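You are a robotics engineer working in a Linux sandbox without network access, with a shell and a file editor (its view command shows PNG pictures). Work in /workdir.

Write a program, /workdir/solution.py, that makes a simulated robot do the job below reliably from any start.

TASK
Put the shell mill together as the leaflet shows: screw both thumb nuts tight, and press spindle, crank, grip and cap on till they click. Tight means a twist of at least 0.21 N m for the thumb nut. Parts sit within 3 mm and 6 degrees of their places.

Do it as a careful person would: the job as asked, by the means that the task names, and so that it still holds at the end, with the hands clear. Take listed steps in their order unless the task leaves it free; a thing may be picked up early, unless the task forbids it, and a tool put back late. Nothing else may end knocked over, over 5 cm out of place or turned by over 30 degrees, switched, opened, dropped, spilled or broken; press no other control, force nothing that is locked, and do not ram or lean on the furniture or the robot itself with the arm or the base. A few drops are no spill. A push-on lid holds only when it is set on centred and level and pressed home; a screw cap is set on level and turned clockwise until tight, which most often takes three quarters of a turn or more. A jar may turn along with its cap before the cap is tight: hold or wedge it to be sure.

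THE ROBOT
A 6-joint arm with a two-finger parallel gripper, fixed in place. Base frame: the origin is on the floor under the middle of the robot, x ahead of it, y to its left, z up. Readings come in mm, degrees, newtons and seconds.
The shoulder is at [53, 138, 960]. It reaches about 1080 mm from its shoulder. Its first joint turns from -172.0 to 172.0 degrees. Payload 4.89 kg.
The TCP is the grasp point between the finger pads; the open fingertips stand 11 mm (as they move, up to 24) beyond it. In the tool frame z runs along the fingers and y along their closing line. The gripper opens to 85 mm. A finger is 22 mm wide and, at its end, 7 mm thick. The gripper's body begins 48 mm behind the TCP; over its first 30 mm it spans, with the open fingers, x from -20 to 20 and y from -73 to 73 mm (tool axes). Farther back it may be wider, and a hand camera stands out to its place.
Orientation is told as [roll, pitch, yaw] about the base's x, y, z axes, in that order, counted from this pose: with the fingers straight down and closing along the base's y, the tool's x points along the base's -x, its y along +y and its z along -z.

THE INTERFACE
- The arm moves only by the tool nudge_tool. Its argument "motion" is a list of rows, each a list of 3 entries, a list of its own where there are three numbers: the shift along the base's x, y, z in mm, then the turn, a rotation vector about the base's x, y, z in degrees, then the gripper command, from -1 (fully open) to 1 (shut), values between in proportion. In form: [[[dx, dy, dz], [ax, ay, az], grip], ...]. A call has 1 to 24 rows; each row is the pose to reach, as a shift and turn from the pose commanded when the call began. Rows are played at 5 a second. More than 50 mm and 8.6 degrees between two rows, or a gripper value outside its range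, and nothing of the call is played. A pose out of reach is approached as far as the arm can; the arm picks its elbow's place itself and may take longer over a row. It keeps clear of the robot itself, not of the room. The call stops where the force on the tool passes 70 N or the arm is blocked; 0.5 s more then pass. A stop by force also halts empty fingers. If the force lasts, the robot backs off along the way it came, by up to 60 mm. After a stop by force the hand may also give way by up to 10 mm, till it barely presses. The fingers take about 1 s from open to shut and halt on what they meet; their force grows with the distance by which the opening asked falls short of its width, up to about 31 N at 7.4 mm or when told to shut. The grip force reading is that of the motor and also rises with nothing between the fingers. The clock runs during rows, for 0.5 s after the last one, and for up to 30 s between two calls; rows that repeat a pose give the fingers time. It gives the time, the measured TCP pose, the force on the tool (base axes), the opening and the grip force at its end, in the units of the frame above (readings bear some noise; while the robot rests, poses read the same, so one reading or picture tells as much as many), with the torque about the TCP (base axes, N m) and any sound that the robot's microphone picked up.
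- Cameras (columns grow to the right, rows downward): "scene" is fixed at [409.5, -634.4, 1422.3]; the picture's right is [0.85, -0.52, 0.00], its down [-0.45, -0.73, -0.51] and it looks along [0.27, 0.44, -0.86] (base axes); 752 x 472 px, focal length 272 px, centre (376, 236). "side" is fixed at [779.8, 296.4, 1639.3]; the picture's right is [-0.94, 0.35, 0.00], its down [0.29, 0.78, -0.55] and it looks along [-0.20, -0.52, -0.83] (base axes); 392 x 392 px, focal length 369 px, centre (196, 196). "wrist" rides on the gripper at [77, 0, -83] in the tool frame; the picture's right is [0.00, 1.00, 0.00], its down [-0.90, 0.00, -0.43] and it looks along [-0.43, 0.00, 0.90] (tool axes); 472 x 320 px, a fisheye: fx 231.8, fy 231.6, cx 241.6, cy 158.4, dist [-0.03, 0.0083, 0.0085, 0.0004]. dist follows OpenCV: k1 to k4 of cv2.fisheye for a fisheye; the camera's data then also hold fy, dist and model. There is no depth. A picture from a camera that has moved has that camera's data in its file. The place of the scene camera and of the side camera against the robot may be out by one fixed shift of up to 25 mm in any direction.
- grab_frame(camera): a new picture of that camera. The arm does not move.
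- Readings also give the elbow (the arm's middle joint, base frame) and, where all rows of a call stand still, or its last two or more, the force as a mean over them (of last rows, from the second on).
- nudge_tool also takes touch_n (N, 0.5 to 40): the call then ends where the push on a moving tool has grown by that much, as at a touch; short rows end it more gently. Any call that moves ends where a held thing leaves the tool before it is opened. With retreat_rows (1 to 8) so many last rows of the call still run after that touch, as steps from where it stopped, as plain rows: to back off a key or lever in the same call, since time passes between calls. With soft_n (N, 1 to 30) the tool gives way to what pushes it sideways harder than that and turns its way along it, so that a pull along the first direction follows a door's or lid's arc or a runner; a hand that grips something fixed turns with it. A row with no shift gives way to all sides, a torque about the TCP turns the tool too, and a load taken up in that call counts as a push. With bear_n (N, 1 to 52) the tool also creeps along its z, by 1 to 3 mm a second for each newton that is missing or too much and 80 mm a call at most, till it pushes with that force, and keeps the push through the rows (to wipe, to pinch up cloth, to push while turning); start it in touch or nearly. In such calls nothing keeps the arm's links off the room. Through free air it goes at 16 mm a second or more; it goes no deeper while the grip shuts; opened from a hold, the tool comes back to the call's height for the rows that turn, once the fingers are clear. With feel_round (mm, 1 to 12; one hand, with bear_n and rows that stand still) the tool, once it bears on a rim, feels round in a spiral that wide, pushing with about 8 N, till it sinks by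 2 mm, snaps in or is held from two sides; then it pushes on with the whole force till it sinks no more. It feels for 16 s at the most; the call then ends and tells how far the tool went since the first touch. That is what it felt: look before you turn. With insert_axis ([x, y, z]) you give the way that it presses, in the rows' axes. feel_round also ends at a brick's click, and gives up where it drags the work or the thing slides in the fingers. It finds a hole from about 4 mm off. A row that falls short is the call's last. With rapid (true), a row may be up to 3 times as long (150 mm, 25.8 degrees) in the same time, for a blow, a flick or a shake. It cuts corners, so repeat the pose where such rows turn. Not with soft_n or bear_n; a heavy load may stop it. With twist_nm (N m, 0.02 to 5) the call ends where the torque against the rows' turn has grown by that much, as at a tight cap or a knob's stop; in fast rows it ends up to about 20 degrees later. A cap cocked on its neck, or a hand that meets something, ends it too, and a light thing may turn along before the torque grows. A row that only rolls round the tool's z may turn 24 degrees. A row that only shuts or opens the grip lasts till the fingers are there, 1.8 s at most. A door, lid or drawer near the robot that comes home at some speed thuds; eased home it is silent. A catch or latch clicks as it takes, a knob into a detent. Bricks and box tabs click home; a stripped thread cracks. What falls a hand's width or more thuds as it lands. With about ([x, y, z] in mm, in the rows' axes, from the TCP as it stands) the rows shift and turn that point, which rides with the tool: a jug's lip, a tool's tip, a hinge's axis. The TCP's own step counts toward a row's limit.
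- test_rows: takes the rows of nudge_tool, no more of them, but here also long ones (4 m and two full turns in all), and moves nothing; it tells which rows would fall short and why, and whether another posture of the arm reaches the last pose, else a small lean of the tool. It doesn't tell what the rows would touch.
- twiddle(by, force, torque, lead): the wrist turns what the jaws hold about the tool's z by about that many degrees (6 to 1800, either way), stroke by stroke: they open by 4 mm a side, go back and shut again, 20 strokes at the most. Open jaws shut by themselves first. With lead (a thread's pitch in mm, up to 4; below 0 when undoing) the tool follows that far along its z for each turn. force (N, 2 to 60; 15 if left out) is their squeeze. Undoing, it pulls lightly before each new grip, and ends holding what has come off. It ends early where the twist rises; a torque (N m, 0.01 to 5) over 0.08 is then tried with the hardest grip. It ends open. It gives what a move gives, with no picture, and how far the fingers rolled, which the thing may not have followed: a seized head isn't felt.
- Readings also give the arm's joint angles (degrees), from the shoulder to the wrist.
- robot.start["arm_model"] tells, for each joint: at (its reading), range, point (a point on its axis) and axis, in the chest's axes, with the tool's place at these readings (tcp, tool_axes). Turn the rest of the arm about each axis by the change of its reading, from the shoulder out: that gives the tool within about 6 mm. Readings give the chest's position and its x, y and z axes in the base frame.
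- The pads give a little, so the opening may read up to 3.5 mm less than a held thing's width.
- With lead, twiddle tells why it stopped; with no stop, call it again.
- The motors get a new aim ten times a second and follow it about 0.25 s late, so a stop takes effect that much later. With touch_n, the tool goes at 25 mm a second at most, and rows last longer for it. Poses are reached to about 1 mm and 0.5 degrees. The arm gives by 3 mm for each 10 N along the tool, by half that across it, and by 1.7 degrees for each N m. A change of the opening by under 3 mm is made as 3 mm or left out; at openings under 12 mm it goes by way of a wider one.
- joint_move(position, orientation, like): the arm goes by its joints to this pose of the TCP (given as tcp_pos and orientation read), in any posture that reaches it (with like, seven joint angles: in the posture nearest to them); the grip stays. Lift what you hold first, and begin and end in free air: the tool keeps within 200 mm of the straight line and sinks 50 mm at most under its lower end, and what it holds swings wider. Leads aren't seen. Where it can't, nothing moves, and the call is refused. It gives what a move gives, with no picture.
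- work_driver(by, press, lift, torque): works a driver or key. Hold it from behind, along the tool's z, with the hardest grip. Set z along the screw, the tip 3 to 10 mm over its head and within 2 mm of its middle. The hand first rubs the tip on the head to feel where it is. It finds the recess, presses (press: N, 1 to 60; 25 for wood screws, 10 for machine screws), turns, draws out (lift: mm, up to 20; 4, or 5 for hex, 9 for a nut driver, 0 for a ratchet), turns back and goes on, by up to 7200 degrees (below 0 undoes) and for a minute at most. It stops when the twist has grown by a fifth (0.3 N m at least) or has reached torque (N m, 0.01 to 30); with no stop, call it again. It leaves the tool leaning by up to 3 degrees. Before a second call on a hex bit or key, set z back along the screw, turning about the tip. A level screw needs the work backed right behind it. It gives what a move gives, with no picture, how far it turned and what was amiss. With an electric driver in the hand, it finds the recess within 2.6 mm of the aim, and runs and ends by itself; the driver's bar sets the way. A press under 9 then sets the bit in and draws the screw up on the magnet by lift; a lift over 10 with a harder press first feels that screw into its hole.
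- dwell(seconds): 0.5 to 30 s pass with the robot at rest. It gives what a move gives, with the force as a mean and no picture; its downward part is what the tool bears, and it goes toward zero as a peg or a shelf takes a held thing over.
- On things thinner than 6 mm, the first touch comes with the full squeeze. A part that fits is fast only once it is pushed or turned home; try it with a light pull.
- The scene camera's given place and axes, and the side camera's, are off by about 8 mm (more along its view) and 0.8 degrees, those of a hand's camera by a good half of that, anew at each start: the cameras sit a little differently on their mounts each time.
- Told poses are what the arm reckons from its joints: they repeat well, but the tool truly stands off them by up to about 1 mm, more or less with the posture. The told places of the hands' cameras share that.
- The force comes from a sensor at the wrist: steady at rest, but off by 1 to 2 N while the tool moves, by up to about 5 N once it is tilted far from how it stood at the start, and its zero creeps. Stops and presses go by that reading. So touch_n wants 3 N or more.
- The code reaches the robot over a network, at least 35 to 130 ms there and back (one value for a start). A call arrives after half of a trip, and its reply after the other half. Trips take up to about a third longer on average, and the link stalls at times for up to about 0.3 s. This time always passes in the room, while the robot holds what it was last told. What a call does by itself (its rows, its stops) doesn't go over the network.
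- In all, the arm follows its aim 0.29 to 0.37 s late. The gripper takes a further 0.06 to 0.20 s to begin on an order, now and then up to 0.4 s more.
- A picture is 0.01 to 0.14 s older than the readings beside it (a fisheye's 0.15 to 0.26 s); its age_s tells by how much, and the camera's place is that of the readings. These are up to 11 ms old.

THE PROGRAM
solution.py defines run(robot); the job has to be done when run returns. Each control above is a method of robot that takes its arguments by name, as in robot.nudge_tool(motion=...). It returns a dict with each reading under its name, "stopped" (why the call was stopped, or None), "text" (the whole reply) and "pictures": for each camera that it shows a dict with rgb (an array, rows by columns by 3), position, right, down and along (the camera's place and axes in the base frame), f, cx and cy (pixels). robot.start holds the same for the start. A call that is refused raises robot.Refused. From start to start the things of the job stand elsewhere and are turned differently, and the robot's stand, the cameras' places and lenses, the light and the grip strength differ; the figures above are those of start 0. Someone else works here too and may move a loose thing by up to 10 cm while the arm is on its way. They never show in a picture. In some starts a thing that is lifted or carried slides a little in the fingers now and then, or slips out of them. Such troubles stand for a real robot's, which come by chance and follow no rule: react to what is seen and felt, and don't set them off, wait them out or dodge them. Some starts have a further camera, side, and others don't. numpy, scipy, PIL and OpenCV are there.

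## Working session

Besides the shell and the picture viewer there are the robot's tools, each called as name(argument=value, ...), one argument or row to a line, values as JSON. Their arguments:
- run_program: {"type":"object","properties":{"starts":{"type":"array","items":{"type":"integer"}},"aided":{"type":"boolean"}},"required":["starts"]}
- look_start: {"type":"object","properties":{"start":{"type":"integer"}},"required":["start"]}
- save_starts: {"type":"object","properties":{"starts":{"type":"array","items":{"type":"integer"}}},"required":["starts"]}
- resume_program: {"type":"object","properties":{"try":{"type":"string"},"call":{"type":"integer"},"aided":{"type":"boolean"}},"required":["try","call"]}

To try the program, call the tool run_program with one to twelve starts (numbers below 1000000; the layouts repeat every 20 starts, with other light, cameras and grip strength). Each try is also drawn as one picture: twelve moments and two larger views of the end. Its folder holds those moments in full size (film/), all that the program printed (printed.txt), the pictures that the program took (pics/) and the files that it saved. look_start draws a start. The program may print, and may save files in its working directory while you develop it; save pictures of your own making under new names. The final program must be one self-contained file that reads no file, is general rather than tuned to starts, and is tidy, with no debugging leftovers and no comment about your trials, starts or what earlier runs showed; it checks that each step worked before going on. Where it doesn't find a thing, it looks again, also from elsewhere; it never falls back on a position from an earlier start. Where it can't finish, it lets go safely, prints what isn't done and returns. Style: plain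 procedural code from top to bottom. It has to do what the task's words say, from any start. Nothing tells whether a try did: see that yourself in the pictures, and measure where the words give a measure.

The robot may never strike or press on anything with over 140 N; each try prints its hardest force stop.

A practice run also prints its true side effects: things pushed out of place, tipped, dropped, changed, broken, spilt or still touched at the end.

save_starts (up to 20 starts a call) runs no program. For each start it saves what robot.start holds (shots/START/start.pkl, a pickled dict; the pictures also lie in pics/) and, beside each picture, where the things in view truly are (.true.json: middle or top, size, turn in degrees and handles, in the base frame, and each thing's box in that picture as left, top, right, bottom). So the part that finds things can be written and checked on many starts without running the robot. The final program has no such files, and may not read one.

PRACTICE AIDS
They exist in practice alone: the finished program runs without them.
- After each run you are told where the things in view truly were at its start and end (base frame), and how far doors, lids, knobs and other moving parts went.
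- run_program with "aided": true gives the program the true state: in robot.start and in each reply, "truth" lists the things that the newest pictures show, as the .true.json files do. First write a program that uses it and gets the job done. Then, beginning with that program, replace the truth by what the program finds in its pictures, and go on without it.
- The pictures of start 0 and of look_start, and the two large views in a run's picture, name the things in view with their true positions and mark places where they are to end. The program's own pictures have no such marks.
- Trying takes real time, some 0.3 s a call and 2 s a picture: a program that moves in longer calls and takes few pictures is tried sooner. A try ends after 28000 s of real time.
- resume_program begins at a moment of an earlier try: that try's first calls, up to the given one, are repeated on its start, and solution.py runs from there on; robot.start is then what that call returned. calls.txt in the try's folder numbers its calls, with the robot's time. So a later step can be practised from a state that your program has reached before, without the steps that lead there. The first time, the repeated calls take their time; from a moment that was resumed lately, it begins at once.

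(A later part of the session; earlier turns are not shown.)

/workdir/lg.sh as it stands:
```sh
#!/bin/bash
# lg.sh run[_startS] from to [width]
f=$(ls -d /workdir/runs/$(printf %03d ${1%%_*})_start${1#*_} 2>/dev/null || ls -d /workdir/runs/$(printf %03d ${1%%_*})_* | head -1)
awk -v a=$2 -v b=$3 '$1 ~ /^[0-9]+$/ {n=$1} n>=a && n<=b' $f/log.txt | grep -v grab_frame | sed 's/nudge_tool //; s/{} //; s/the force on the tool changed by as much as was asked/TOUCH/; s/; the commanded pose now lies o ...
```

run_program(
  starts=[40,43,44,45,46,48,49,50,51,54,55,56],
  aided=true,
)

```text
start 40: the program ran to its end; ended at 1465 s after 472 calls; force stops 0; side effects: none; picture: runs/025_start40/film.png
truly, at the start (base frame, mm): mill drawer middle [698.0, 65.0, 775.0], turned -24.0 degrees; coil spring middle [531.0, -45.0, 756.0], turned -64.0 degrees; cone burr middle [493.0, -138.0, 764.0], turned 164.0 degrees; ring burr middle [891.0, -71.0, 751.0], turned 67.0 degrees; red hopper middle [460.0, -382.0, 773.0], turned -135.0 degrees; bridge bar middle [210.0, -409.0, 752.0], turned -62.0 degrees; blue spacer middle [355.0, -536.0, 762.0], turned 47.0 degrees; mill spindle middle [679.0, -184.0, 821.0], turned -135.0 degrees; thumb nut middle [432.0, -459.0, 757.0], turned -161.0 degrees; thumb nut middle [259.0, -284.0, 757.0], turned -122.0 degrees; crank arm middle [345.0, -265.0, 761.0], turned -87.0 degrees; crank grip middle [305.0, -397.0, 764.0], turned -146.0 degrees; spindle cap middle [818.0, -12.0, 749.0], turned 119.0 degrees; mill box middle [551.0, -255.0, 839.0], turned -135.0 degrees; white board middle [516.0, -219.0, 759.0], turned -135.0 degrees
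truly, at the end (base frame, mm): mill drawer middle [535.0, -238.0, 785.0], turned -135.0 degrees; coil spring middle [552.0, -255.0, 833.0], turned -83.0 degrees; cone burr middle [551.0, -254.0, 853.0], turned 156.0 degrees; ring burr middle [551.0, -255.0, 851.0], turned -113.0 degrees; red hopper middle [552.0, -255.0, 877.0], turned 147.0 degrees; bridge bar middle [552.0, -256.0, 905.0], turned -136.0 degrees; blue spacer middle [552.0, -255.0, 922.0], turned 79.0 degrees; mill spindle middle [551.0, -255.0, 886.0], turned -150.0 degrees; thumb nut middle [588.0, -218.0, 917.0], turned 160.0 degrees; thumb nut middle [515.0, -291.0, 917.0], turned -78.0 degrees; crank arm middle [519.0, -287.0, 949.0], turned -135.0 degrees; crank grip middle [486.0, -319.0, 966.0], turned -4.0 degrees; spindle cap middle [552.0, -255.0, 956.0], turned 37.0 degrees; mill box middle [551.0, -255.0, 839.0], turned -135.0 degrees; white board middle [516.0, -219.0, 759.0], turned -135.0 degrees
ALL DONE

start 43: the program ran to its end; ended at 1570 s after 464 calls; force stops 0; side effects: none; picture: runs/025_start43/film.png
truly, at the start (base frame, mm): mill drawer middle [685.0, -13.0, 772.0], turned -143.0 degrees; coil spring middle [334.0, -187.0, 746.0], turned -45.0 degrees; cone burr middle [799.0, -157.0, 754.0], turned 163.0 degrees; ring burr middle [675.0, -187.0, 761.0], turned -135.0 degrees; red hopper middle [335.0, -488.0, 773.0], turned 35.0 degrees; bridge bar middle [311.0, -403.0, 755.0], turned -135.0 degrees; blue spacer middle [156.0, -530.0, 749.0], turned 132.0 degrees; mill spindle middle [608.0, -255.0, 821.0], turned -135.0 degrees; thumb nut middle [210.0, -555.0, 747.0], turned 62.0 degrees; thumb nut middle [233.0, -295.0, 753.0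], turned -124.0 degrees; crank arm middle [235.0, -389.0, 761.0], turned -139.0 degrees; crank grip middle [155.0, -432.0, 764.0], turned -39.0 degrees; spindle cap middle [462.0, -180.0, 758.0], turned -50.0 degrees; straining cloth middle [225.0, -793.0, 760.0], its own corners [[241.0, -729.0, 741.0], [159.0, -789.0, 741.0], [185.0, -864.0, 741.0], [334.0, -766.0, 741.0]], 29% lying open; mill box middle [481.0, -325.0, 839.0], turned -135.0 degrees
truly, at the end (base frame, mm): mill drawer middle [463.0, -309.0, 785.0], turned -135.0 degrees; coil spring middle [481.0, -325.0, 833.0], turned -53.0 degrees; cone burr middle [481.0, -325.0, 853.0], turned -21.0 degrees; ring burr middle [481.0, -325.0, 851.0], turned -117.0 degrees; red hopper middle [482.0, -325.0, 877.0], turned -29.0 degrees; bridge bar middle [481.0, -326.0, 905.0], turned 44.0 degrees; blue spacer middle [481.0, -326.0, 922.0], turned -20.0 degrees; mill spindle middle [481.0, -325.0, 886.0], turned -135.0 degrees; thumb nut middle [518.0, -289.0, 917.0], turned -81.0 degrees; thumb nut middle [444.0, -362.0, 917.0], turned -123.0 degrees; crank arm middle [449.0, -358.0, 949.0], turned -135.0 degrees; crank grip middle [416.0, -391.0, 966.0], turned -71.0 degrees; spindle cap middle [481.0, -325.0, 955.0], turned -51.0 degrees; mill box middle [481.0, -325.0, 839.0], turned -135.0 degrees; white board middle [446.0, -290.0, 759.0], turned -135.0 degrees
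ALL DONE

start 44: the program ran to its end; ended at 1319 s after 450 calls; force stops 0; side effects: none; picture: runs/025_start44/film.png
truly, at the start (base frame, mm): mill drawer middle [757.0, 68.0, 772.0], turned 94.0 degrees; coil spring middle [482.0, -165.0, 756.0], turned 30.0 degrees; cone burr middle [434.0, -89.0, 760.0], turned 4.0 degrees; ring burr middle [879.0, -60.0, 751.0], turned -128.0 degrees; red hopper middle [478.0, -397.0, 773.0], turned -158.0 degrees; bridge bar middle [382.0, -332.0, 755.0], turned -135.0 degrees; blue spacer middle [419.0, -460.0, 762.0], turned 1.0 degrees; mill spindle middle [679.0, -184.0, 821.0], turned -135.0 degrees; thumb nut middle [328.0, -501.0, 757.0], turned 158.0 degrees; thumb nut middle [278.0, -459.0, 757.0], turned -4.0 degrees; crank arm middle [350.0, -259.0, 761.0], turned 79.0 degrees; crank grip middle [195.0, -350.0, 763.0], turned -161.0 degrees; spindle cap middle [842.0, -22.0, 749.0], turned -34.0 degrees; mill box middle [551.0, -255.0, 839.0], turned -135.0 degrees; white board middle [516.0, -219.0, 759.0], turned -135.0 degrees
truly, at the end (base frame, mm): mill drawer middle [535.0, -238.0, 785.0], turned -135.0 degrees; coil spring middle [551.0, -254.0, 833.0], turned 39.0 degrees; cone burr middle [551.0, -255.0, 853.0], turned -22.0 degrees; ring burr middle [551.0, -255.0, 851.0], turned -57.0 degrees; red hopper middle [550.0, -256.0, 877.0], turned 128.0 degrees; bridge bar middle [551.0, -254.0, 905.0], turned 45.0 degrees; blue spacer middle [552.0, -255.0, 922.0], turned 22.0 degrees; mill spindle middle [551.0, -255.0, 886.0], turned -150.0 degrees; thumb nut middle [588.0, -218.0, 917.0], turned 109.0 degrees; thumb nut middle [514.0, -291.0, 917.0], turned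 46.0 degrees; crank arm middle [519.0, -287.0, 949.0], turned -135.0 degrees; crank grip middle [486.0, -319.0, 966.0], turned 146.0 degrees; spindle cap middle [551.0, -255.0, 955.0], turned -105.0 degrees; mill box middle [551.0, -255.0, 839.0], turned -135.0 degrees; white board middle [516.0, -219.0, 759.0], turned -135.0 degrees
ALL DONE

start 45: the program ran to its end; ended at 1241 s after 410 calls; force stops 0; side effects: none; picture: runs/025_start45/film.png
truly, at the start (base frame, mm): mill drawer middle [674.0, -18.0, 773.0], turned 125.0 degrees; coil spring middle [431.0, -94.0, 746.0], turned -147.0 degrees; cone burr middle [399.0, -199.0, 764.0], turned -74.0 degrees; ring burr middle [808.0, -122.0, 751.0], turned -8.0 degrees; red hopper middle [272.0, -596.0, 773.0], turned -24.0 degrees; bridge bar middle [315.0, -385.0, 755.0], turned 40.0 degrees; blue spacer middle [228.0, -415.0, 762.0], turned -33.0 degrees; mill spindle middle [608.0, -255.0, 821.0], turned -135.0 degrees; thumb nut middle [190.0, -526.0, 752.0], turned -39.0 degrees; thumb nut middle [238.0, -496.0, 757.0], turned -18.0 degrees; crank arm middle [272.0, -343.0, 765.0], turned -135.0 degrees; crank grip middle [108.0, -419.0, 760.0], turned 143.0 degrees; spindle cap middle [752.0, -180.0, 758.0], turned 126.0 degrees; mill box middle [481.0, -325.0, 839.0], turned -135.0 degrees; white board middle [445.0, -290.0, 759.0], turned -135.0 degrees
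truly, at the end (base frame, mm): mill drawer middle [464.0, -309.0, 785.0], turned -135.0 degrees; coil spring middle [481.0, -325.0, 833.0], turned -160.0 degrees; cone burr middle [481.0, -326.0, 853.0], turned -67.0 degrees; ring burr middle [481.0, -326.0, 851.0], turned 61.0 degrees; red hopper middle [482.0, -325.0, 877.0], turned -78.0 degrees; bridge bar middle [481.0, -326.0, 905.0], turned 45.0 degrees; blue spacer middle [481.0, -326.0, 922.0], turned 0.0 degrees; mill spindle middle [481.0, -326.0, 886.0], turned -135.0 degrees; thumb nut middle [444.0, -362.0, 917.0], turned 59.0 degrees; thumb nut middle [518.0, -289.0, 917.0], turned -39.0 degrees; crank arm middle [449.0, -358.0, 949.0], turned -135.0 degrees; crank grip middle [416.0, -391.0, 966.0], turned 114.0 degrees; spindle cap middle [481.0, -326.0, 955.0], turned 108.0 degrees; mill box middle [481.0, -326.0, 839.0], turned -135.0 degrees; white board middle [446.0, -290.0, 759.0], turned -135.0 degrees
ALL DONE

start 46: the program ran to its end; ended at 1356 s after 425 calls; force stops 0; side effects: none; picture: runs/025_start46/film.png
truly, at the start (base frame, mm): mill drawer middle [699.0, -105.0, 775.0], turned -135.0 degrees; coil spring middle [564.0, -146.0, 756.0], turned 100.0 degrees; cone burr middle [491.0, -233.0, 764.0], turned 63.0 degrees; ring burr middle [763.0, -23.0, 756.0], turned -49.0 degrees; red hopper middle [467.0, -513.0, 773.0], turned -150.0 degrees; bridge bar middle [384.0, -473.0, 755.0], turned 48.0 degrees; blue spacer middle [303.0, -535.0, 762.0], turned -37.0 degrees; mill spindle middle [714.0, -290.0, 821.0], turned -135.0 degrees; thumb nut middle [397.0, -576.0, 757.0], turned -26.0 degrees; thumb nut middle [342.0, -435.0, 757.0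], turned 32.0 degrees; crank arm middle [312.0, -359.0, 756.0], turned -153.0 degrees; crank grip middle [416.0, -634.0, 764.0], turned -150.0 degrees; spindle cap middle [883.0, -146.0, 749.0], turned -141.0 degrees; mill box middle [587.0, -361.0, 839.0], turned -135.0 degrees; white board middle [552.0, -325.0, 759.0], turned -135.0 degrees
truly, at the end (base frame, mm): mill drawer middle [570.0, -344.0, 785.0], turned -135.0 degrees; coil spring middle [587.0, -361.0, 833.0], turned 106.0 degrees; cone burr middle [587.0, -360.0, 853.0], turned 160.0 degrees; ring burr middle [588.0, -360.0, 851.0], turned 39.0 degrees; red hopper middle [588.0, -360.0, 877.0], turned 145.0 degrees; bridge bar middle [587.0, -361.0, 905.0], turned -135.0 degrees; blue spacer middle [587.0, -360.0, 922.0], turned -3.0 degrees; mill spindle middle [587.0, -360.0, 886.0], turned -150.0 degrees; thumb nut middle [550.0, -397.0, 917.0], turned 21.0 degrees; thumb nut middle [624.0, -324.0, 917.0], turned 3.0 degrees; crank arm middle [555.0, -393.0, 949.0], turned -135.0 degrees; crank grip middle [522.0, -426.0, 966.0], turned 164.0 degrees; spindle cap middle [587.0, -360.0, 956.0], turned 116.0 degrees; mill box middle [587.0, -360.0, 839.0], turned -135.0 degrees; white board middle [552.0, -325.0, 759.0], turned -135.0 degrees
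ALL DONE

start 48: the program ran to its end; ended at 1972 s after 494 calls; force stops 0; side effects: none; picture: runs/025_start48/film.png
truly, at the start (base frame, mm): mill drawer middle [617.0, -88.0, 775.0], turned 57.0 degrees; coil spring middle [719.0, -331.0, 746.0], turned 46.0 degrees; cone burr middle [824.0, -229.0, 754.0], turned 3.0 degrees; ring burr middle [423.0, -257.0, 761.0], turned 152.0 degrees; red hopper middle [365.0, -600.0, 773.0], turned 134.0 degrees; bridge bar middle [338.0, -477.0, 755.0], turned 45.0 degrees; blue spacer middle [271.0, -689.0, 752.0], turned 67.0 degrees; mill spindle middle [608.0, -325.0, 821.0], turned -135.0 degrees; thumb nut middle [281.0, -445.0, 757.0], turned 61.0 degrees; thumb nut middle [224.0, -562.0, 757.0], turned -158.0 degrees; crank arm middle [193.0, -396.0, 756.0], turned -104.0 degrees; crank grip middle [287.0, -631.0, 764.0], turned -70.0 degrees; spindle cap middle [780.0, -151.0, 749.0], turned -70.0 degrees; mill box middle [481.0, -396.0, 839.0], turned -135.0 degrees; white board middle [445.0, -361.0, 759.0], turned -135.0 degrees
truly, at the end (base frame, mm): mill drawer middle [464.0, -379.0, 785.0], turned -135.0 degrees; coil spring middle [481.0, -396.0, 833.0], turned 92.0 degrees; cone burr middle [480.0, -396.0, 853.0], turned 67.0 degrees; ring burr middle [480.0, -396.0, 851.0], turned 157.0 degrees; red hopper middle [481.0, -396.0, 877.0], turned 86.0 degrees; bridge bar middle [481.0, -397.0, 905.0], turned -135.0 degrees; blue spacer middle [481.0, -396.0, 922.0], turned 104.0 degrees; mill spindle middle [481.0, -396.0, 886.0], turned -135.0 degrees; thumb nut middle [444.0, -433.0, 917.0], turned 105.0 degrees; thumb nut middle [518.0, -359.0, 917.0], turned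 174.0 degrees; crank arm middle [449.0, -428.0, 949.0], turned -136.0 degrees; crank grip middle [415.0, -461.0, 966.0], turned -28.0 degrees; spindle cap middle [481.0, -396.0, 956.0], turned -89.0 degrees; mill box middle [481.0, -396.0, 839.0], turned -135.0 degrees; white board middle [446.0, -361.0, 759.0], turned -135.0 degrees
ALL DONE

start 49: the program ran to its end; ended at 1298 s after 423 calls; force stops 0; side effects: none; picture: runs/025_start49/film.png
truly, at the start (base frame, mm): mill drawer middle [629.0, -35.0, 775.0], turned -135.0 degrees; coil spring middle [633.0, -373.0, 746.0], turned -39.0 degrees; cone burr middle [444.0, -106.0, 764.0], turned 78.0 degrees; ring burr middle [787.0, -139.0, 761.0], turned 4.0 degrees; red hopper middle [404.0, -460.0, 773.0], turned -119.0 degrees; bridge bar middle [346.0, -355.0, 755.0], turned -135.0 degrees; blue spacer middle [158.0, -448.0, 749.0], turned -53.0 degrees; mill spindle middle [643.0, -219.0, 821.0], turned -135.0 degrees; thumb nut middle [212.0, -342.0, 757.0], turned 171.0 degrees; thumb nut middle [299.0, -575.0, 747.0], turned 134.0 degrees; crank arm middle [307.0, -308.0, 765.0], turned -135.0 degrees; crank grip middle [232.0, -390.0, 764.0], turned 126.0 degrees; spindle cap middle [503.0, -53.0, 758.0], turned -94.0 degrees; mill box middle [516.0, -290.0, 839.0], turned -135.0 degrees; white board middle [481.0, -255.0, 759.0], turned -135.0 degrees
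truly, at the end (base frame, mm): mill drawer middle [499.0, -273.0, 785.0], turned -135.0 degrees; coil spring middle [516.0, -289.0, 833.0], turned -114.0 degrees; cone burr middle [516.0, -291.0, 853.0], turned 68.0 degrees; ring burr middle [516.0, -290.0, 851.0], turned 45.0 degrees; red hopper middle [517.0, -291.0, 877.0], turned 169.0 degrees; bridge bar middle [516.0, -290.0, 905.0], turned 44.0 degrees; blue spacer middle [516.0, -290.0, 922.0], turned -69.0 degrees; mill spindle middle [516.0, -290.0, 886.0], turned -150.0 degrees; thumb nut middle [479.0, -327.0, 917.0], turned -131.0 degrees; thumb nut middle [553.0, -254.0, 917.0], turned -24.0 degrees; crank arm middle [484.0, -322.0, 949.0], turned -135.0 degrees; crank grip middle [451.0, -355.0, 966.0], turned 108.0 degrees; spindle cap middle [516.0, -290.0, 955.0], turned -108.0 degrees; mill box middle [516.0, -290.0, 839.0], turned -135.0 degrees; white board middle [481.0, -255.0, 759.0], turned -135.0 degrees
ALL DONE

start 50: the program ran to its end; ended at 1283 s after 444 calls; force stops 0; side effects: none; picture: runs/025_start50/film.png
truly, at the start (base frame, mm): mill drawer middle [837.0, -254.0, 770.0], turned -106.0 degrees; coil spring middle [593.0, -215.0, 756.0], turned -12.0 degrees; cone burr middle [692.0, -293.0, 764.0], turned 114.0 degrees; ring burr middle [645.0, -170.0, 761.0], turned -22.0 degrees; red hopper middle [445.0, -668.0, 773.0], turned -94.0 degrees; bridge bar middle [282.0, -619.0, 755.0], turned -161.0 degrees; blue spacer middle [135.0, -637.0, 749.0], turned -42.0 degrees; mill spindle middle [643.0, -431.0, 821.0], turned -135.0 degrees; thumb nut middle [355.0, -764.0, 757.0], turned -33.0 degrees; thumb nut middle [301.0, -721.0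, 757.0], turned 142.0 degrees; crank arm middle [253.0, -504.0, 758.0], turned -92.0 degrees; crank grip middle [381.0, -567.0, 764.0], turned -4.0 degrees; spindle cap middle [461.0, -346.0, 758.0], turned 164.0 degrees
truly, at the end (base frame, mm): mill drawer middle [500.0, -484.0, 785.0], turned -135.0 degrees; cone burr middle [517.0, -502.0, 853.0], turned 157.0 degrees; ring burr middle [517.0, -502.0, 851.0], turned -41.0 degrees; red hopper middle [518.0, -502.0, 877.0], turned -107.0 degrees; bridge bar middle [517.0, -502.0, 905.0], turned -135.0 degrees; blue spacer middle [517.0, -502.0, 922.0], turned 156.0 degrees; mill spindle middle [517.0, -502.0, 886.0], turned -135.0 degrees; thumb nut middle [480.0, -539.0, 917.0], turned 9.0 degrees; thumb nut middle [553.0, -465.0, 917.0], turned 113.0 degrees; crank arm middle [484.0, -534.0, 949.0], turned -135.0 degrees; crank grip middle [451.0, -567.0, 966.0], turned 93.0 degrees; spindle cap middle [517.0, -502.0, 956.0], turned -169.0 degrees; mill box middle [517.0, -502.0, 839.0], turned -135.0 degrees; white board middle [481.0, -467.0, 759.0], turned -135.0 degrees; shell mill leaflet middle [697.0, -668.0, 873.0], turned -134.0 degrees
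ALL DONE

start 51: the program ran to its end; ended at 2272 s after 782 calls; force stops 0; side effects: none; picture: runs/025_start51/film.png
truly, at the start (base frame, mm): mill drawer middle [596.0, -10.0, 774.0], turned -68.0 degrees; coil spring middle [450.0, -120.0, 756.0], turned -174.0 degrees; cone burr middle [376.0, -199.0, 764.0], turned 142.0 degrees; ring burr middle [680.0, -194.0, 761.0], turned -42.0 degrees; red hopper middle [306.0, -525.0, 773.0], turned 47.0 degrees; bridge bar middle [276.0, -438.0, 755.0], turned -135.0 degrees; blue spacer middle [196.0, -364.0, 762.0], turned -60.0 degrees; mill spindle middle [573.0, -290.0, 821.0], turned -135.0 degrees; thumb nut middle [163.0, -536.0, 757.0], turned -45.0 degrees; thumb nut middle [241.0, -564.0, 757.0], turned -123.0 degrees; crank arm middle [237.0, -379.0, 765.0], turned -135.0 degrees; crank grip middle [84.0, -467.0, 764.0], turned 49.0 degrees; spindle cap middle [742.0, -144.0, 749.0], turned 2.0 degrees; mill box middle [445.0, -361.0, 839.0], turned -135.0 degrees; white board middle [410.0, -325.0, 759.0], turned -135.0 degrees
truly, at the end (base frame, mm): mill drawer middle [429.0, -344.0, 785.0], turned -135.0 degrees; coil spring middle [446.0, -360.0, 833.0], turned 164.0 degrees; cone burr middle [445.0, -360.0, 853.0], turned 155.0 degrees; ring burr middle [446.0, -361.0, 851.0], turned -124.0 degrees; red hopper middle [446.0, -361.0, 877.0], turned -18.0 degrees; bridge bar middle [446.0, -362.0, 905.0], turned -135.0 degrees; blue spacer middle [445.0, -360.0, 922.0], turned -30.0 degrees; mill spindle middle [446.0, -361.0, 886.0], turned -31.0 degrees; thumb nut middle [482.0, -324.0, 917.0], turned -55.0 degrees; thumb nut middle [409.0, -397.0, 917.0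], turned -42.0 degrees; crank arm middle [414.0, -393.0, 949.0], turned -135.0 degrees; crank grip middle [381.0, -426.0, 966.0], turned 124.0 degrees; spindle cap middle [446.0, -361.0, 955.0], turned -88.0 degrees; mill box middle [446.0, -361.0, 839.0], turned -135.0 degrees; white board middle [410.0, -325.0, 759.0], turned -135.0 degrees
ALL DONE

start 54: the program ran to its end; ended at 912 s after 368 calls; force stops 0; side effects: none; picture: runs/025_start54/film.png
truly, at the start (base frame, mm): mill drawer middle [798.0, 12.0, 773.0], turned -110.0 degrees; coil spring middle [696.0, -441.0, 746.0], turned 179.0 degrees; cone burr middle [598.0, -93.0, 764.0], turned -19.0 degrees; ring burr middle [896.0, -59.0, 751.0], turned 139.0 degrees; red hopper middle [534.0, -508.0, 773.0], turned 20.0 degrees; bridge bar middle [452.0, -403.0, 755.0], turned -135.0 degrees; blue spacer middle [309.0, -424.0, 762.0], turned 55.0 degrees; mill spindle middle [749.0, -255.0, 821.0], turned -135.0 degrees; thumb nut middle [390.0, -496.0, 757.0], turned 12.0 degrees; thumb nut middle [331.0, -525.0, 752.0], turned -52.0 degrees; crank arm middle [361.0, -359.0, 759.0], turned -33.0 degrees; crank grip middle [352.0, -635.0, 754.0], turned 132.0 degrees; spindle cap middle [635.0, -55.0, 758.0], turned -151.0 degrees; mill box middle [622.0, -325.0, 839.0], turned -135.0 degrees; white board middle [587.0, -290.0, 759.0], turned -135.0 degrees
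truly, at the end (base frame, mm): mill drawer middle [605.0, -309.0, 785.0], turned -135.0 degrees; coil spring middle [621.0, -325.0, 833.0], turned -113.0 degrees; cone burr middle [622.0, -325.0, 853.0], turned -35.0 degrees; ring burr middle [622.0, -325.0, 851.0], turned 2.0 degrees; red hopper middle [576.0, -365.0, 860.0], turned -64.0 degrees; bridge bar middle [452.0, -403.0, 755.0], turned -135.0 degrees; blue spacer middle [309.0, -424.0, 762.0], turned 55.0 degrees; mill spindle middle [622.0, -325.0, 886.0], turned -150.0 degrees; thumb nut middle [389.0, -496.0, 757.0], turned 12.0 degrees; thumb nut middle [331.0, -525.0, 752.0], turned -53.0 degrees; crank arm middle [361.0, -359.0, 759.0], turned -33.0 degrees; crank grip middle [352.0, -635.0, 754.0], turned 132.0 degrees; spindle cap middle [635.0, -55.0, 758.0], turned -151.0 degrees; white board middle [587.0, -290.0, 759.0], turned -135.0 degrees; mill box middle [622.0, -325.0, 839.0], turned -135.0 degrees
FAILED Lost('the hopper is not where it was seen') ['hopper']

start 55: the program ran to its end; ended at 1208 s after 399 calls; force stops 0; side effects: none; picture: runs/025_start55/film.png
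truly, at the start (base frame, mm): mill drawer middle [694.0, -44.0, 774.0], turned 138.0 degrees; coil spring middle [440.0, -255.0, 756.0], turned 144.0 degrees; cone burr middle [520.0, -178.0, 764.0], turned -66.0 degrees; ring burr middle [877.0, -184.0, 751.0], turned -138.0 degrees; red hopper middle [441.0, -546.0, 773.0], turned -135.0 degrees; bridge bar middle [382.0, -474.0, 755.0], turned -135.0 degrees; blue spacer middle [223.0, -484.0, 762.0], turned 59.0 degrees; mill spindle middle [679.0, -325.0, 821.0], turned -135.0 degrees; thumb nut middle [368.0, -581.0, 757.0], turned -117.0 degrees; thumb nut middle [268.0, -603.0, 752.0], turned 166.0 degrees; crank arm middle [343.0, -414.0, 765.0], turned -135.0 degrees; crank grip middle [285.0, -682.0, 754.0], turned 163.0 degrees; spindle cap middle [618.0, -130.0, 758.0], turned 78.0 degrees; mill box middle [552.0, -396.0, 839.0], turned -135.0 degrees; white board middle [516.0, -361.0, 759.0], turned -135.0 degrees
truly, at the end (base frame, mm): mill drawer middle [535.0, -379.0, 785.0], turned -135.0 degrees; cone burr middle [551.0, -395.0, 853.0], turned -69.0 degrees; ring burr middle [551.0, -395.0, 851.0], turned 91.0 degrees; red hopper middle [552.0, -396.0, 877.0], turned 176.0 degrees; bridge bar middle [551.0, -397.0, 905.0], turned 45.0 degrees; blue spacer middle [551.0, -396.0, 922.0], turned 98.0 degrees; mill spindle middle [551.0, -396.0, 886.0], turned -134.0 degrees; thumb nut middle [588.0, -359.0, 917.0], turned -173.0 degrees; thumb nut middle [515.0, -433.0, 917.0], turned -70.0 degrees; crank arm middle [519.0, -428.0, 949.0], turned -135.0 degrees; crank grip middle [486.0, -461.0, 966.0], turned -173.0 degrees; spindle cap middle [551.0, -396.0, 955.0], turned 63.0 degrees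; mill box middle [551.0, -396.0, 839.0], turned -135.0 degrees; white board middle [516.0, -361.0, 759.0], turned -135.0 degrees
ALL DONE

start 56: the program ran to its end; ended at 1671 s after 473 calls; force stops 0; side effects: none; picture: runs/025_start56/film.png
truly, at the start (base frame, mm): mill drawer middle [558.0, -176.0, 775.0], turned -135.0 degrees; coil spring middle [663.0, -149.0, 748.0], turned 137.0 degrees; cone burr middle [409.0, -181.0, 759.0], turned -151.0 degrees; ring burr middle [737.0, -307.0, 751.0], turned 123.0 degrees; red hopper middle [353.0, -559.0, 773.0], turned -135.0 degrees; bridge bar middle [276.0, -509.0, 755.0], turned -135.0 degrees; blue spacer middle [130.0, -567.0, 762.0], turned 81.0 degrees; mill spindle middle [573.0, -361.0, 821.0], turned -135.0 degrees; thumb nut middle [232.0, -652.0, 757.0], turned 62.0 degrees; thumb nut middle [303.0, -617.0, 757.0], turned -53.0 degrees; crank arm middle [233.0, -431.0, 761.0], turned -171.0 degrees; crank grip middle [106.0, -508.0, 763.0], turned 147.0 degrees; spindle cap middle [790.0, -238.0, 749.0], turned 61.0 degrees; mill box middle [445.0, -431.0, 839.0], turned -135.0 degrees; white board middle [410.0, -396.0, 759.0], turned -135.0 degrees; shell mill leaflet middle [662.0, -634.0, 873.0], turned -138.0 degrees
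truly, at the end (base frame, mm): mill drawer middle [428.0, -414.0, 785.0], turned -135.0 degrees; coil spring middle [444.0, -431.0, 833.0], turned 58.0 degrees; cone burr middle [445.0, -431.0, 853.0], turned -157.0 degrees; ring burr middle [445.0, -431.0, 851.0], turned -46.0 degrees; red hopper middle [446.0, -431.0, 877.0], turned 162.0 degrees; bridge bar middle [446.0, -432.0, 905.0], turned -136.0 degrees; blue spacer middle [445.0, -431.0, 922.0], turned 127.0 degrees; mill spindle middle [445.0, -431.0, 886.0], turned -135.0 degrees; thumb nut middle [408.0, -468.0, 917.0], turned 123.0 degrees; thumb nut middle [482.0, -395.0, 917.0], turned -97.0 degrees; crank arm middle [413.0, -463.0, 949.0], turned -135.0 degrees; crank grip middle [380.0, -496.0, 966.0], turned 161.0 degrees; spindle cap middle [445.0, -431.0, 955.0], turned 50.0 degrees; mill box middle [445.0, -431.0, 839.0], turned -135.0 degrees; white board middle [410.0, -396.0, 759.0], turned -135.0 degrees
ALL DONE
```

```bash
cd /workdir; cp -r src /tmp/src_025; ./rep.sh 25 | cut -c1-170
```

```text
== start40 ALL DONE 
   41 set down cone [-159. -99. 0.] ax [-0. 0.] tilt 0.0 yaw 0.0 hand tilt 0
   110 slid 2.3 8.2 0.59 0.72
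   328 set down crank [199.3 -21.9 8.5] ax [ 20.7 -37.8] tilt 45.0 yaw 30.0 hand tilt 45
   379 slid 0.7 5.4 0.73 0.72
   411 TROUBLE Trouble('the grip does not go on')
   412 set down grip [209. -3. 0.] ax [-0. 0.] tilt 0.0 yaw -90.0 hand tilt 53
   434 on grip 2.6 probes 14
   445 check grip 0.84 3.0 0.4 TRUTH-off [-1.3 -1.5 0.7] tilt 0
== start43 ALL DONE 
   89 set down spring [-159. -115. 0.] ax [ 0. -0.] tilt 0.0 yaw -0.0 hand tilt 20
   222 slid 2.4 8.0 0.51 0.71
   251 set down nut [241. -51. 0.] ax [-0. -0.] tilt 0.0 yaw -120.0 hand tilt 65
   325 slid 4.3 0.8 0.73 0.92
   341 on spacer 1.8 probes 4
   356 set down crank [ 199.3 -101.9 8.5] ax [ 20.7 -37.8] tilt 45.0 yaw 30.0 hand tilt 45
   402 set down grip [ 275.9 -128.1 2.3] ax [-8.5 -8.4] tilt 12.0 yaw -119.7 hand tilt 68
== start44 ALL DONE 
   41 set down cone [-191. -131. -0.] ax [-0. -0.] tilt 0.0 yaw -90.0 hand tilt 20
   57 set down spring [-159. -67. -0.] ax [-0. -0.] tilt 0.0 yaw 0.0 hand tilt 0
   159 examine ring [-354.3 107.5 15.8] ax [ 41.9 -47.3] tilt 83.0 yaw -56.6 [0.11 0.11] gap -4.3 TRUTH-off [-79.6 5.6 -15.7] tilt 0
   159 TROUBLE Lost('the ring is not where it was seen')
   299 stopped: it turns too hard, or the strokes slip, at about 0.42 N m
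   356 set down crank [282.7 -32.1 8.5] ax [-20.7 37.8] tilt 45.0 yaw -150.0 hand tilt 45
   422 check grip 0.69 1.6 5.3 TRUTH-off [ 0.1 -0.9 1.5] tilt 0
== start45 ALL DONE 
   41 set down cone [-159. -99. 0.] ax [-0. -0.] tilt 0.0 yaw 30.0 hand tilt 0
   105 set down spring [-271. -131. 0.] ax [-0. 0.] tilt 0.0 yaw 30.0 hand tilt 0
   167 mill [-0.5 -0.3 0. ] ax [-0. -0.] tilt 0.0 yaw -0.1 0.4
   382 check grip 0.52 2.0 5.0 TRUTH-off [-0.3 -1.4 0.6] tilt 0
== start46 ALL DONE 
   41 set down cone [-239. 29. -0.] ax [ 0. -0.] tilt 0.0 yaw 30.0 hand tilt 0
   59 slid 4.3 1.1 0.68 0.65
   266 stopped: it turns too hard, or the strokes slip, at about 0.40 N m
   324 set down crank [ 236.5 -128.6 8.5] ax [45. -0.] tilt 45.0 yaw 90.0 hand tilt 45
   358 on crank 1.1 probes 5
   398 check grip 0.61 1.6 4.2 TRUTH-off [-0.5 1.2 0.6] tilt 0
== start48 ALL DONE 
   41 set down ring [-159. -115. -0.] ax [ 0. -0.] tilt 0.0 yaw -0.0 hand tilt 0
   72 check drawer 0.68 2.7 1.1 TRUTH-off [ 0.7 -0.8 -0.3] tilt 0
   329 TROUBLE Trouble('the spacer could not be gripped')
   333 examine spacer [348.8 73.5 4.5] ax [ -0.1 -89.9] tilt 90.0 yaw -179.7 [0.28 0.31] gap 0.3 TRUTH-off [ 8.1 95.1 -2.7] tilt 0
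   335 examine spacer [348.4 51. 4.8] ax [-0.3 89.6] tilt 89.7 yaw 11.3 [0.23 0.31 0.15] gap -0.4 TRUTH-off [ 8.6 94.5 -3.1] tilt 0
   337 examine spacer [350.5 51.5 2.2] ax [ 0.1 89.9] tilt 90.0 yaw 179.9 [0. 0.29 0.03 0.2 ] gap 2.3 TRUTH-off [ 6.4 94. -0.5] tilt 0
   337 TROUBLE Lost('the spacer is not where it was seen')
   385 set down crank [ 236.5 -128.6 8.5] ax [45. -0.] tilt 45.0 yaw 90.0 hand tilt 45
   433 set down grip [ 257. -115. 0.] ax [-0. -0.] tilt 0.0 yaw -150.0 hand tilt 65
== start49 ALL DONE 
   113 slid 3.3 6.5 0.59 0.55
   251 on right nut 5.8 probes 4
   333 on spacer 1.4 probes 11
== start50 ALL DONE 
   41 set down cap [-191. -99. 0.] ax [-0. -0.] tilt 0.0 yaw 30.0 hand tilt 0
   142 check cone 0.57 0.9 4.1 TRUTH-off [-1.2 -0.6 -1.1] tilt 0
   324 on spacer 1.5 probes 2
   332 examine crank [ 145.3 -206.9 5.4] ax [ 44. -46.] tilt 90.1 yaw 44.0 [0.69 0.73] gap 0.0 TRUTH-off [-0.8 -1. -2.3] tilt 94
   339 set down crank [ 252.5 -128.6 8.5] ax [45. -0.] tilt 45.0 yaw 90.0 hand tilt 45
   376 on crank 2.4 probes 5
   416 check grip 0.61 0.7 5.6 TRUTH-off [-0.1 -0.4 0. ] tilt 0
== start51 ALL DONE 
   41 stopped in row 6: the held thing left the tool; the commanded pose is now the measured one
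   41 TROUBLE Trouble('the cone did not come up')
   67 set down cone [-159. -99. 0.] ax [-0. 0.] tilt 0.0 yaw 0.0 hand tilt 0
   76 examine drawer [-337.6 -110.8 -1.4] ax [-6.5 -0.5] tilt 6.5 yaw 148.1 [0.16 0.15] gap -2.3 TRUTH-off [-110.1 -9.5 -8.3] tilt 0
   76 TROUBLE Lost('the drawer is not where it was seen')
   161 TROUBLE Trouble('the spindle does not go on')
   162 set down spindle [-175. -35. 0.] ax [-0. -0.] tilt 0.0 yaw 90.0 hand tilt 0
   163 HEARD thud
   163 stopped in row 12: the held thing left the tool; the commanded pose is now the measured one
   163 TROUBLE Trouble('stopped in row 12: the held thing left the tool; the commanded pose is now the measured one')
   190 set down spindle [-223.1 -96.8 0.9] ax [ 0. -15.] tilt 15.0 yaw -120.9 hand tilt 65
   199 examine spindle [-222.9 -117.3 0. ] ax [0.4 0.5] tilt 0.6 yaw -120.7 [0.09 0.17] gap -0.0 TRUTH-off [ -0.9 -67.5 -65.9] tilt 90
   199 TROUBLE Lost('the spindle is not where it was seen')
   220 examine spindle [-601. 262. -0.1] ax [57.8 31.9] tilt 93.6 yaw -85.1 [0.28 0.38] gap -3.9 TRUTH-off [ 317.6 -483.7 9.7] tilt 90
   222 examine spindle [-600.9 262. -0.1] ax [57.8 32. ] tilt 93.5 yaw -99.8 [0.28 0.37 0.35] gap -3.8 TRUTH-off [ 317.5 -483.8 9.7] tilt 90
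   225 examine spindle [-477.9 339.5 -9.7] ax [-57.6 -32.1] tilt 86.3 yaw -81.4 [0.27 0.37 0.35 0.26] gap -4.5 TRUTH-off [ 314.6 -485.9 10.2] tilt 90
   225 TROUBLE Lost('the spindle is not where it was seen')
   245 examine spindle [594.8 214.8 -9.5] ax [-44.7 45.1] tilt 93.2 yaw -123.7 [0.19 0.33] gap -12.3 TRUTH-off [-768.1 -449.2 18.6] tilt 90
   247 examine spindle [526.3 289.8 -10.7] ax [ 41.9 -48.1] tilt 89.8 yaw -136.0 [0.23 0.26 0.32] gap -5.7 TRUTH-off [-797. -421.1 15.6] tilt 90
   249 examine spindle [528.9 298.6 -20.1] ax [ 35.4 -53.6] tilt 82.3 yaw -138.0 [0.14 0.27 0.3 0.31] gap -14.6 TRUTH-off [-793.3 -425.7 15.7] tilt 90
   249 TROUBLE Lost('the spindle is not where it was seen')
   275 set down spindle [-255. -19. 0.] ax [-0. -0.] tilt 0.0 yaw 30.0 hand tilt 35
   284 examine spindle [-258.8 -17. 0. ] ax [-0.1 -1.2] tilt 1.2 yaw 29.6 [0.14 0.05] gap -0.1 TRUTH-off [ 17.7 -72.3 -65.9] tilt 90
   284 TROUBLE Lost('the spindle is not where it was seen')
   309 stopped in row 8: the held thing left the tool; the commanded pose is now the measured one
   309 TROUBLE Trouble('the spindle did not come up')
   353 on spindle -6.7 probes 18
   370 slid 1.0 5.1 0.75 0.58
   413 HEARD thud
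   413 stopped in row 7: the held thing left the tool; the commanded pose is now the measured one
   413 TROUBLE Trouble('stopped in row 7: the held thing left the tool; the commanded pose is now the measured one')
   441 mill [ 1.1 -0.3 0. ] ax [-0. 0.] tilt 0.0 yaw -0.1 0.38
   452 on ring 8.0 probes 1
   469 slid 4.6 4.2 0.8 0.52
   484 TROUBLE Trouble('the hopper does not go on')
   485 set down hopper [-191. -67. 0.] ax [-0. -0.] tilt 0.0 yaw 30.0 hand tilt 31
   508 on hopper -0.3 probes 4
   575 HEARD thud
   575 stopped in row 14: the held thing left the tool; the commanded pose is now the measured one
   575 TROUBLE Trouble('stopped in row 14: the held thing left the tool; the commanded pose is now the measured one')
   659 stopped in row 8: the held thing left the tool; the commanded pose is now the measured one
   659 TROUBLE Trouble('the spacer did not come up')
   754 check grip 0.78 2.9 0.6 TRUTH-off [-0.3 0.1 1.2] tilt 0
== start54 FAILED Lost('the hopper is not where it was seen') ['hopper'] 
   135 stopped in row 8: the held thing left the tool; the commanded pose is now the measured one
   135 TROUBLE Trouble('the ring did not come up')
   186 stopped in row 12: the held thing left the tool; the commanded pose is now the measured one
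   186 TROUBLE Trouble('stopped in row 12: the held thing left the tool; the commanded pose is now the measured one')
   205 examine hopper [-203.9 -248. 24.2] ax [12.5 57. ] tilt 60.0 yaw 51.1 [0.39 0.32] gap 9.0 TRUTH-off [262.4 224.8 74. ] tilt 43
   207 examine hopper [-228.1 -206.9 23.9] ax [ 9.1 60.7] tilt 62.4 yaw 51.3 [0.22 0.19 0.19] gap 0.9 TRUTH-off [288. 182.9 75.2] tilt 43
   207 TROUBLE Lost('the hopper is not where it was seen')
   225 examine hopper [-166.2 -229.3 -10. ] ax [-0. -0.] tilt 0.0 yaw 1.8 [0.31 0.29] gap -0.0 TRUTH-off [229.7 225.3 96.7] tilt 43
   227 examine hopper [-154.2 -216.4 23.6] ax [-60. 6.8] tilt 60.9 yaw 173.3 [0.31 0.31 0.19] gap 7.2 TRUTH-off [237.6 209.7 74.9] tilt 43
   229 examine hopper [-185.5 -201.9 27.2] ax [17.7 55.3] tilt 61.3 yaw 73.3 [0.17 0.18 0.17 0.32] gap 2.3 TRUTH-off [242. 179. 71.5] tilt 43
   229 TROUBLE Lost('the hopper is not where it was seen')
   247 examine hopper [-183.9 -248.2 20.9] ax [-5. 59.1] tilt 59.6 yaw 94.2 [0.39 0.35] gap 6.0 TRUTH-off [249.4 224.5 77.2] tilt 43
   249 examine hopper [-233.8 -212.3 28.2] ax [-4.3 64.3] tilt 64.7 yaw 85.8 [0.25 0.19 0.32] gap 3.7 TRUTH-off [299.1 187.6 71.7] tilt 43
   251 examine hopper [-235.4 -204.1 23.6] ax [17. 55.9] tilt 61.4 yaw 54.0 [0.15 0.2 0.17 0.25] gap -0.4 TRUTH-off [292.2 181.1 75.1] tilt 43
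   251 TROUBLE Lost('the hopper is not where it was seen')
   269 examine hopper [-224.9 -201.4 12.4] ax [ -4. -61.1] tilt 61.4 yaw -94.3 [0.45 0.35] gap -2.5 TRUTH-off [290.1 217.6 86.3] tilt 43
   271 examine hopper [-200.5 -231.2 19.1] ax [-46.1 31.3] tilt 62.7 yaw 123.4 [0.3 0.28 0.23] gap -0.1 TRUTH-off [280.6 215.2 80.1] tilt 43
   271 TROUBLE Lost('the hopper is not where it was seen')
   289 examine hopper [-165.8 -215.2 21.2] ax [52.8 24. ] tilt 63.5 yaw 10.6 [0.23 0.16] gap -2.2 TRUTH-off [211. 201.9 78.3] tilt 43
   289 TROUBLE Lost('the hopper is not where it was seen')
   308 examine hopper [-237.7 -228.9 -10. ] ax [-0. -0.] tilt 0.0 yaw 1.1 [0.35 0.33] gap -0.0 TRUTH-off [301.2 225. 96.7] tilt 43
   310 examine hopper [-189.4 -218.1 22. ] ax [-58.4 12.7] tilt 61.6 yaw 175.7 [0.3 0.29 0.25] gap 3.8 TRUTH-off [272.5 209.1 76.8] tilt 43
   310 TROUBLE Lost('the hopper is not where it was seen')
   328 examine hopper [-189.2 -221. -10. ] ax [-0. -0.] tilt 0.0 yaw -2.7 [0.31 0.25] gap 0.0 TRUTH-off [252.7 217. 96.7] tilt 43
   330 examine hopper [-188.7 -203.8 25.3] ax [ 8.7 57.7] tilt 59.2 yaw 60.2 [0.19 0.23 0.16] gap 0.9 TRUTH-off [248.7 180.4 72.7] tilt 43
   330 TROUBLE Lost('the hopper is not where it was seen')
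   348 examine hopper [-239.3 -228.6 -10. ] ax [-0. -0.] tilt 0.0 yaw 3.5 [0.28 0.36] gap 0.0 TRUTH-off [302.8 224.6 96.7] tilt 43
   350 examine hopper [-236. -212. 24.4] ax [13.8 59.9] tilt 63.8 yaw 89.2 [0.18 0.26 0.21] gap 0.5 TRUTH-off [294.1 188.1 75.2] tilt 43
   350 TROUBLE Lost('the hopper is not where it was seen')
   368 examine hopper [-157.9 -211.8 30.1] ax [-1.9 65.8] tilt 65.9 yaw 73.1 [0.28 0.2 ] gap 4.4 TRUTH-off [222.2 186.8 70.3] tilt 43
== start55 ALL DONE 
   41 set down spring [-159. -115. 0.] ax [ 0. -0.] tilt 0.0 yaw -0.0 hand tilt 0
   107 slid 1.3 7.0 0.63 0.74
   265 stopped: it turns too hard, or the strokes slip, at about 0.39 N m
   370 check grip 0.71 1.9 5.7 TRUTH-off [0.2 1.5 0.9] tilt 0
== start56 ALL DONE 
   90 set down spring [-273. -111.5 5.4] ax [ 19.5 -35.5] tilt 42.0 yaw -60.0 hand tilt 23
   129 slid 3.4 5.2 0.69 0.49
   351 TROUBLE Trouble('the crank has moved')
   355 examine crank [145.4 -94.5 20.7] ax [10.8 3.5] tilt 168.7 yaw -48.5 [0.2 0.23] gap -1.9 TRUTH-off [17.2 24.1 1.1] tilt 90
   355 TROUBLE Lost('the crank is not where it was seen')
   382 set down crank [199.3 -69.9 8.5] ax [ 20.7 -37.8] tilt 45.0 yaw 30.0 hand tilt 45
```

```bash
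cd /workdir && ./lg.sh 25_54 177 204 190 | grep -v '^[0-9]* [0-9]* t .* 0\.[01] $'; ls runs/025_start54/pics | sed -n '75,90p' | tr '\n' ' '
```

```text
177 12 t 411.9 p [183.5 41.9 116.9] F [ 1.1 -0.1 0.1] T [0.13, -0.17, 0.02] w 58.1 0.2 
 # examine hopper [192.9 67.5 0.1] ax [-0. -0.] tilt 0.0 yaw 2.2 [0.91 0.81] gap 0.1 TRUTH-off [ 1.7 -0.4 -0.4] tilt 0 
 # take hopper [ 28.99 -28.99 46. ] 45 28 hand tilt 28 20 0
 # still there 0.92 [ 0.15 -0.11 0.05]
181 8 {'touch_n': 8} t 418.7 p [231.6 49. 70.5] F [-0.7 0. -0.5] T [-0.02, 0.01, 0.07] w 20.1 0.0 
182 4 {'touch_n': 6} t 420.2 p [229.5 45.7 63.2] F [-0.2 0.8 -0.2] T [0.07, 0.05, 0.09] w 20.1 0.0 
183 3 t 422.2 p [229.6 45.5 63.4] F [-0.1 -0.1 0.1] T [0.21, 0.03, 0.16] w 2.7 30.6 
 # in hand hopper [-2.4 0.3 -1.4] [-0.3 -0.3 0.1] 0.92 TRUTH-off [ 2.4 1.7 -0.4] tilt 0
185 8 t 424.7 p [229.5 45.8 102.7] F [-0.5 0.1 -1.1] T [-0.01, 0.04, 0.06] w 2.4 30.9 
186 14 t 427.5 p [ 10.4 -40.4 283.9] F [ 0.4 -0. -1.4] T [0.12, -0.15, 0.01] w 0.0 27.9 stopped in row 12: the held thing left the tool; the commanded pose is now the measured one
 # TROUBLE Trouble('stopped in row 12: the held thing left the tool; the commanded pose is now the measured one')
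187 3 t 428.9 p [ 10.3 -40.5 283.8] F [ 0.4 0.5 -1.4] T [0.16, -0.09, 0.04] w 0.0 27.6 
 # mill [1.3 1. 0. ] ax [0. 0.] tilt 0.0 yaw -0.1 0.7
 # found hopper [-199.7 -161.2 27.9] ax [ -0.2 -59.5] tilt 59.5 yaw -76.0 2
 # found bar [175.7 -64.5 0.3] ax [ 0.6 -0.4] tilt 0.7 yaw -0.2 156
 # found crank [ 203.2 -208.5 6.3] ax [78.6 11.4] tilt 90.7 yaw 101.3 87
 # found nut [285.4 -43.9 -0. ] ax [ 0.6 -1.5] tilt 1.6 yaw -4.6 38
 # found nut [342.3 -65.5 -2.5] ax [50. 1.8] tilt 50.0 yaw -55.4 22
 # found grip [431.1 28.4 -0.8] ax [-82.4 -1.8] tilt 82.6 yaw -175.9 29
 # found spacer [ 292. -152.3 -0.7] ax [-0.3 -0.4] tilt 0.5 yaw -5.8 40
 # found cap [55.8 18.5 12.2] ax [68.6 2.1] tilt 68.7 yaw -5.5 4
128_wrist.json 128_wrist.png 130_wrist.json 130_wrist.png 134_wrist.json 134_wrist.png 138_wrist.json 138_wrist.png 150_wrist.json 150_wrist.png 153_wrist.json 153_wrist.png 155_wrist.json 155_wrist.png 157_wrist.json 157_wrist.png 
```

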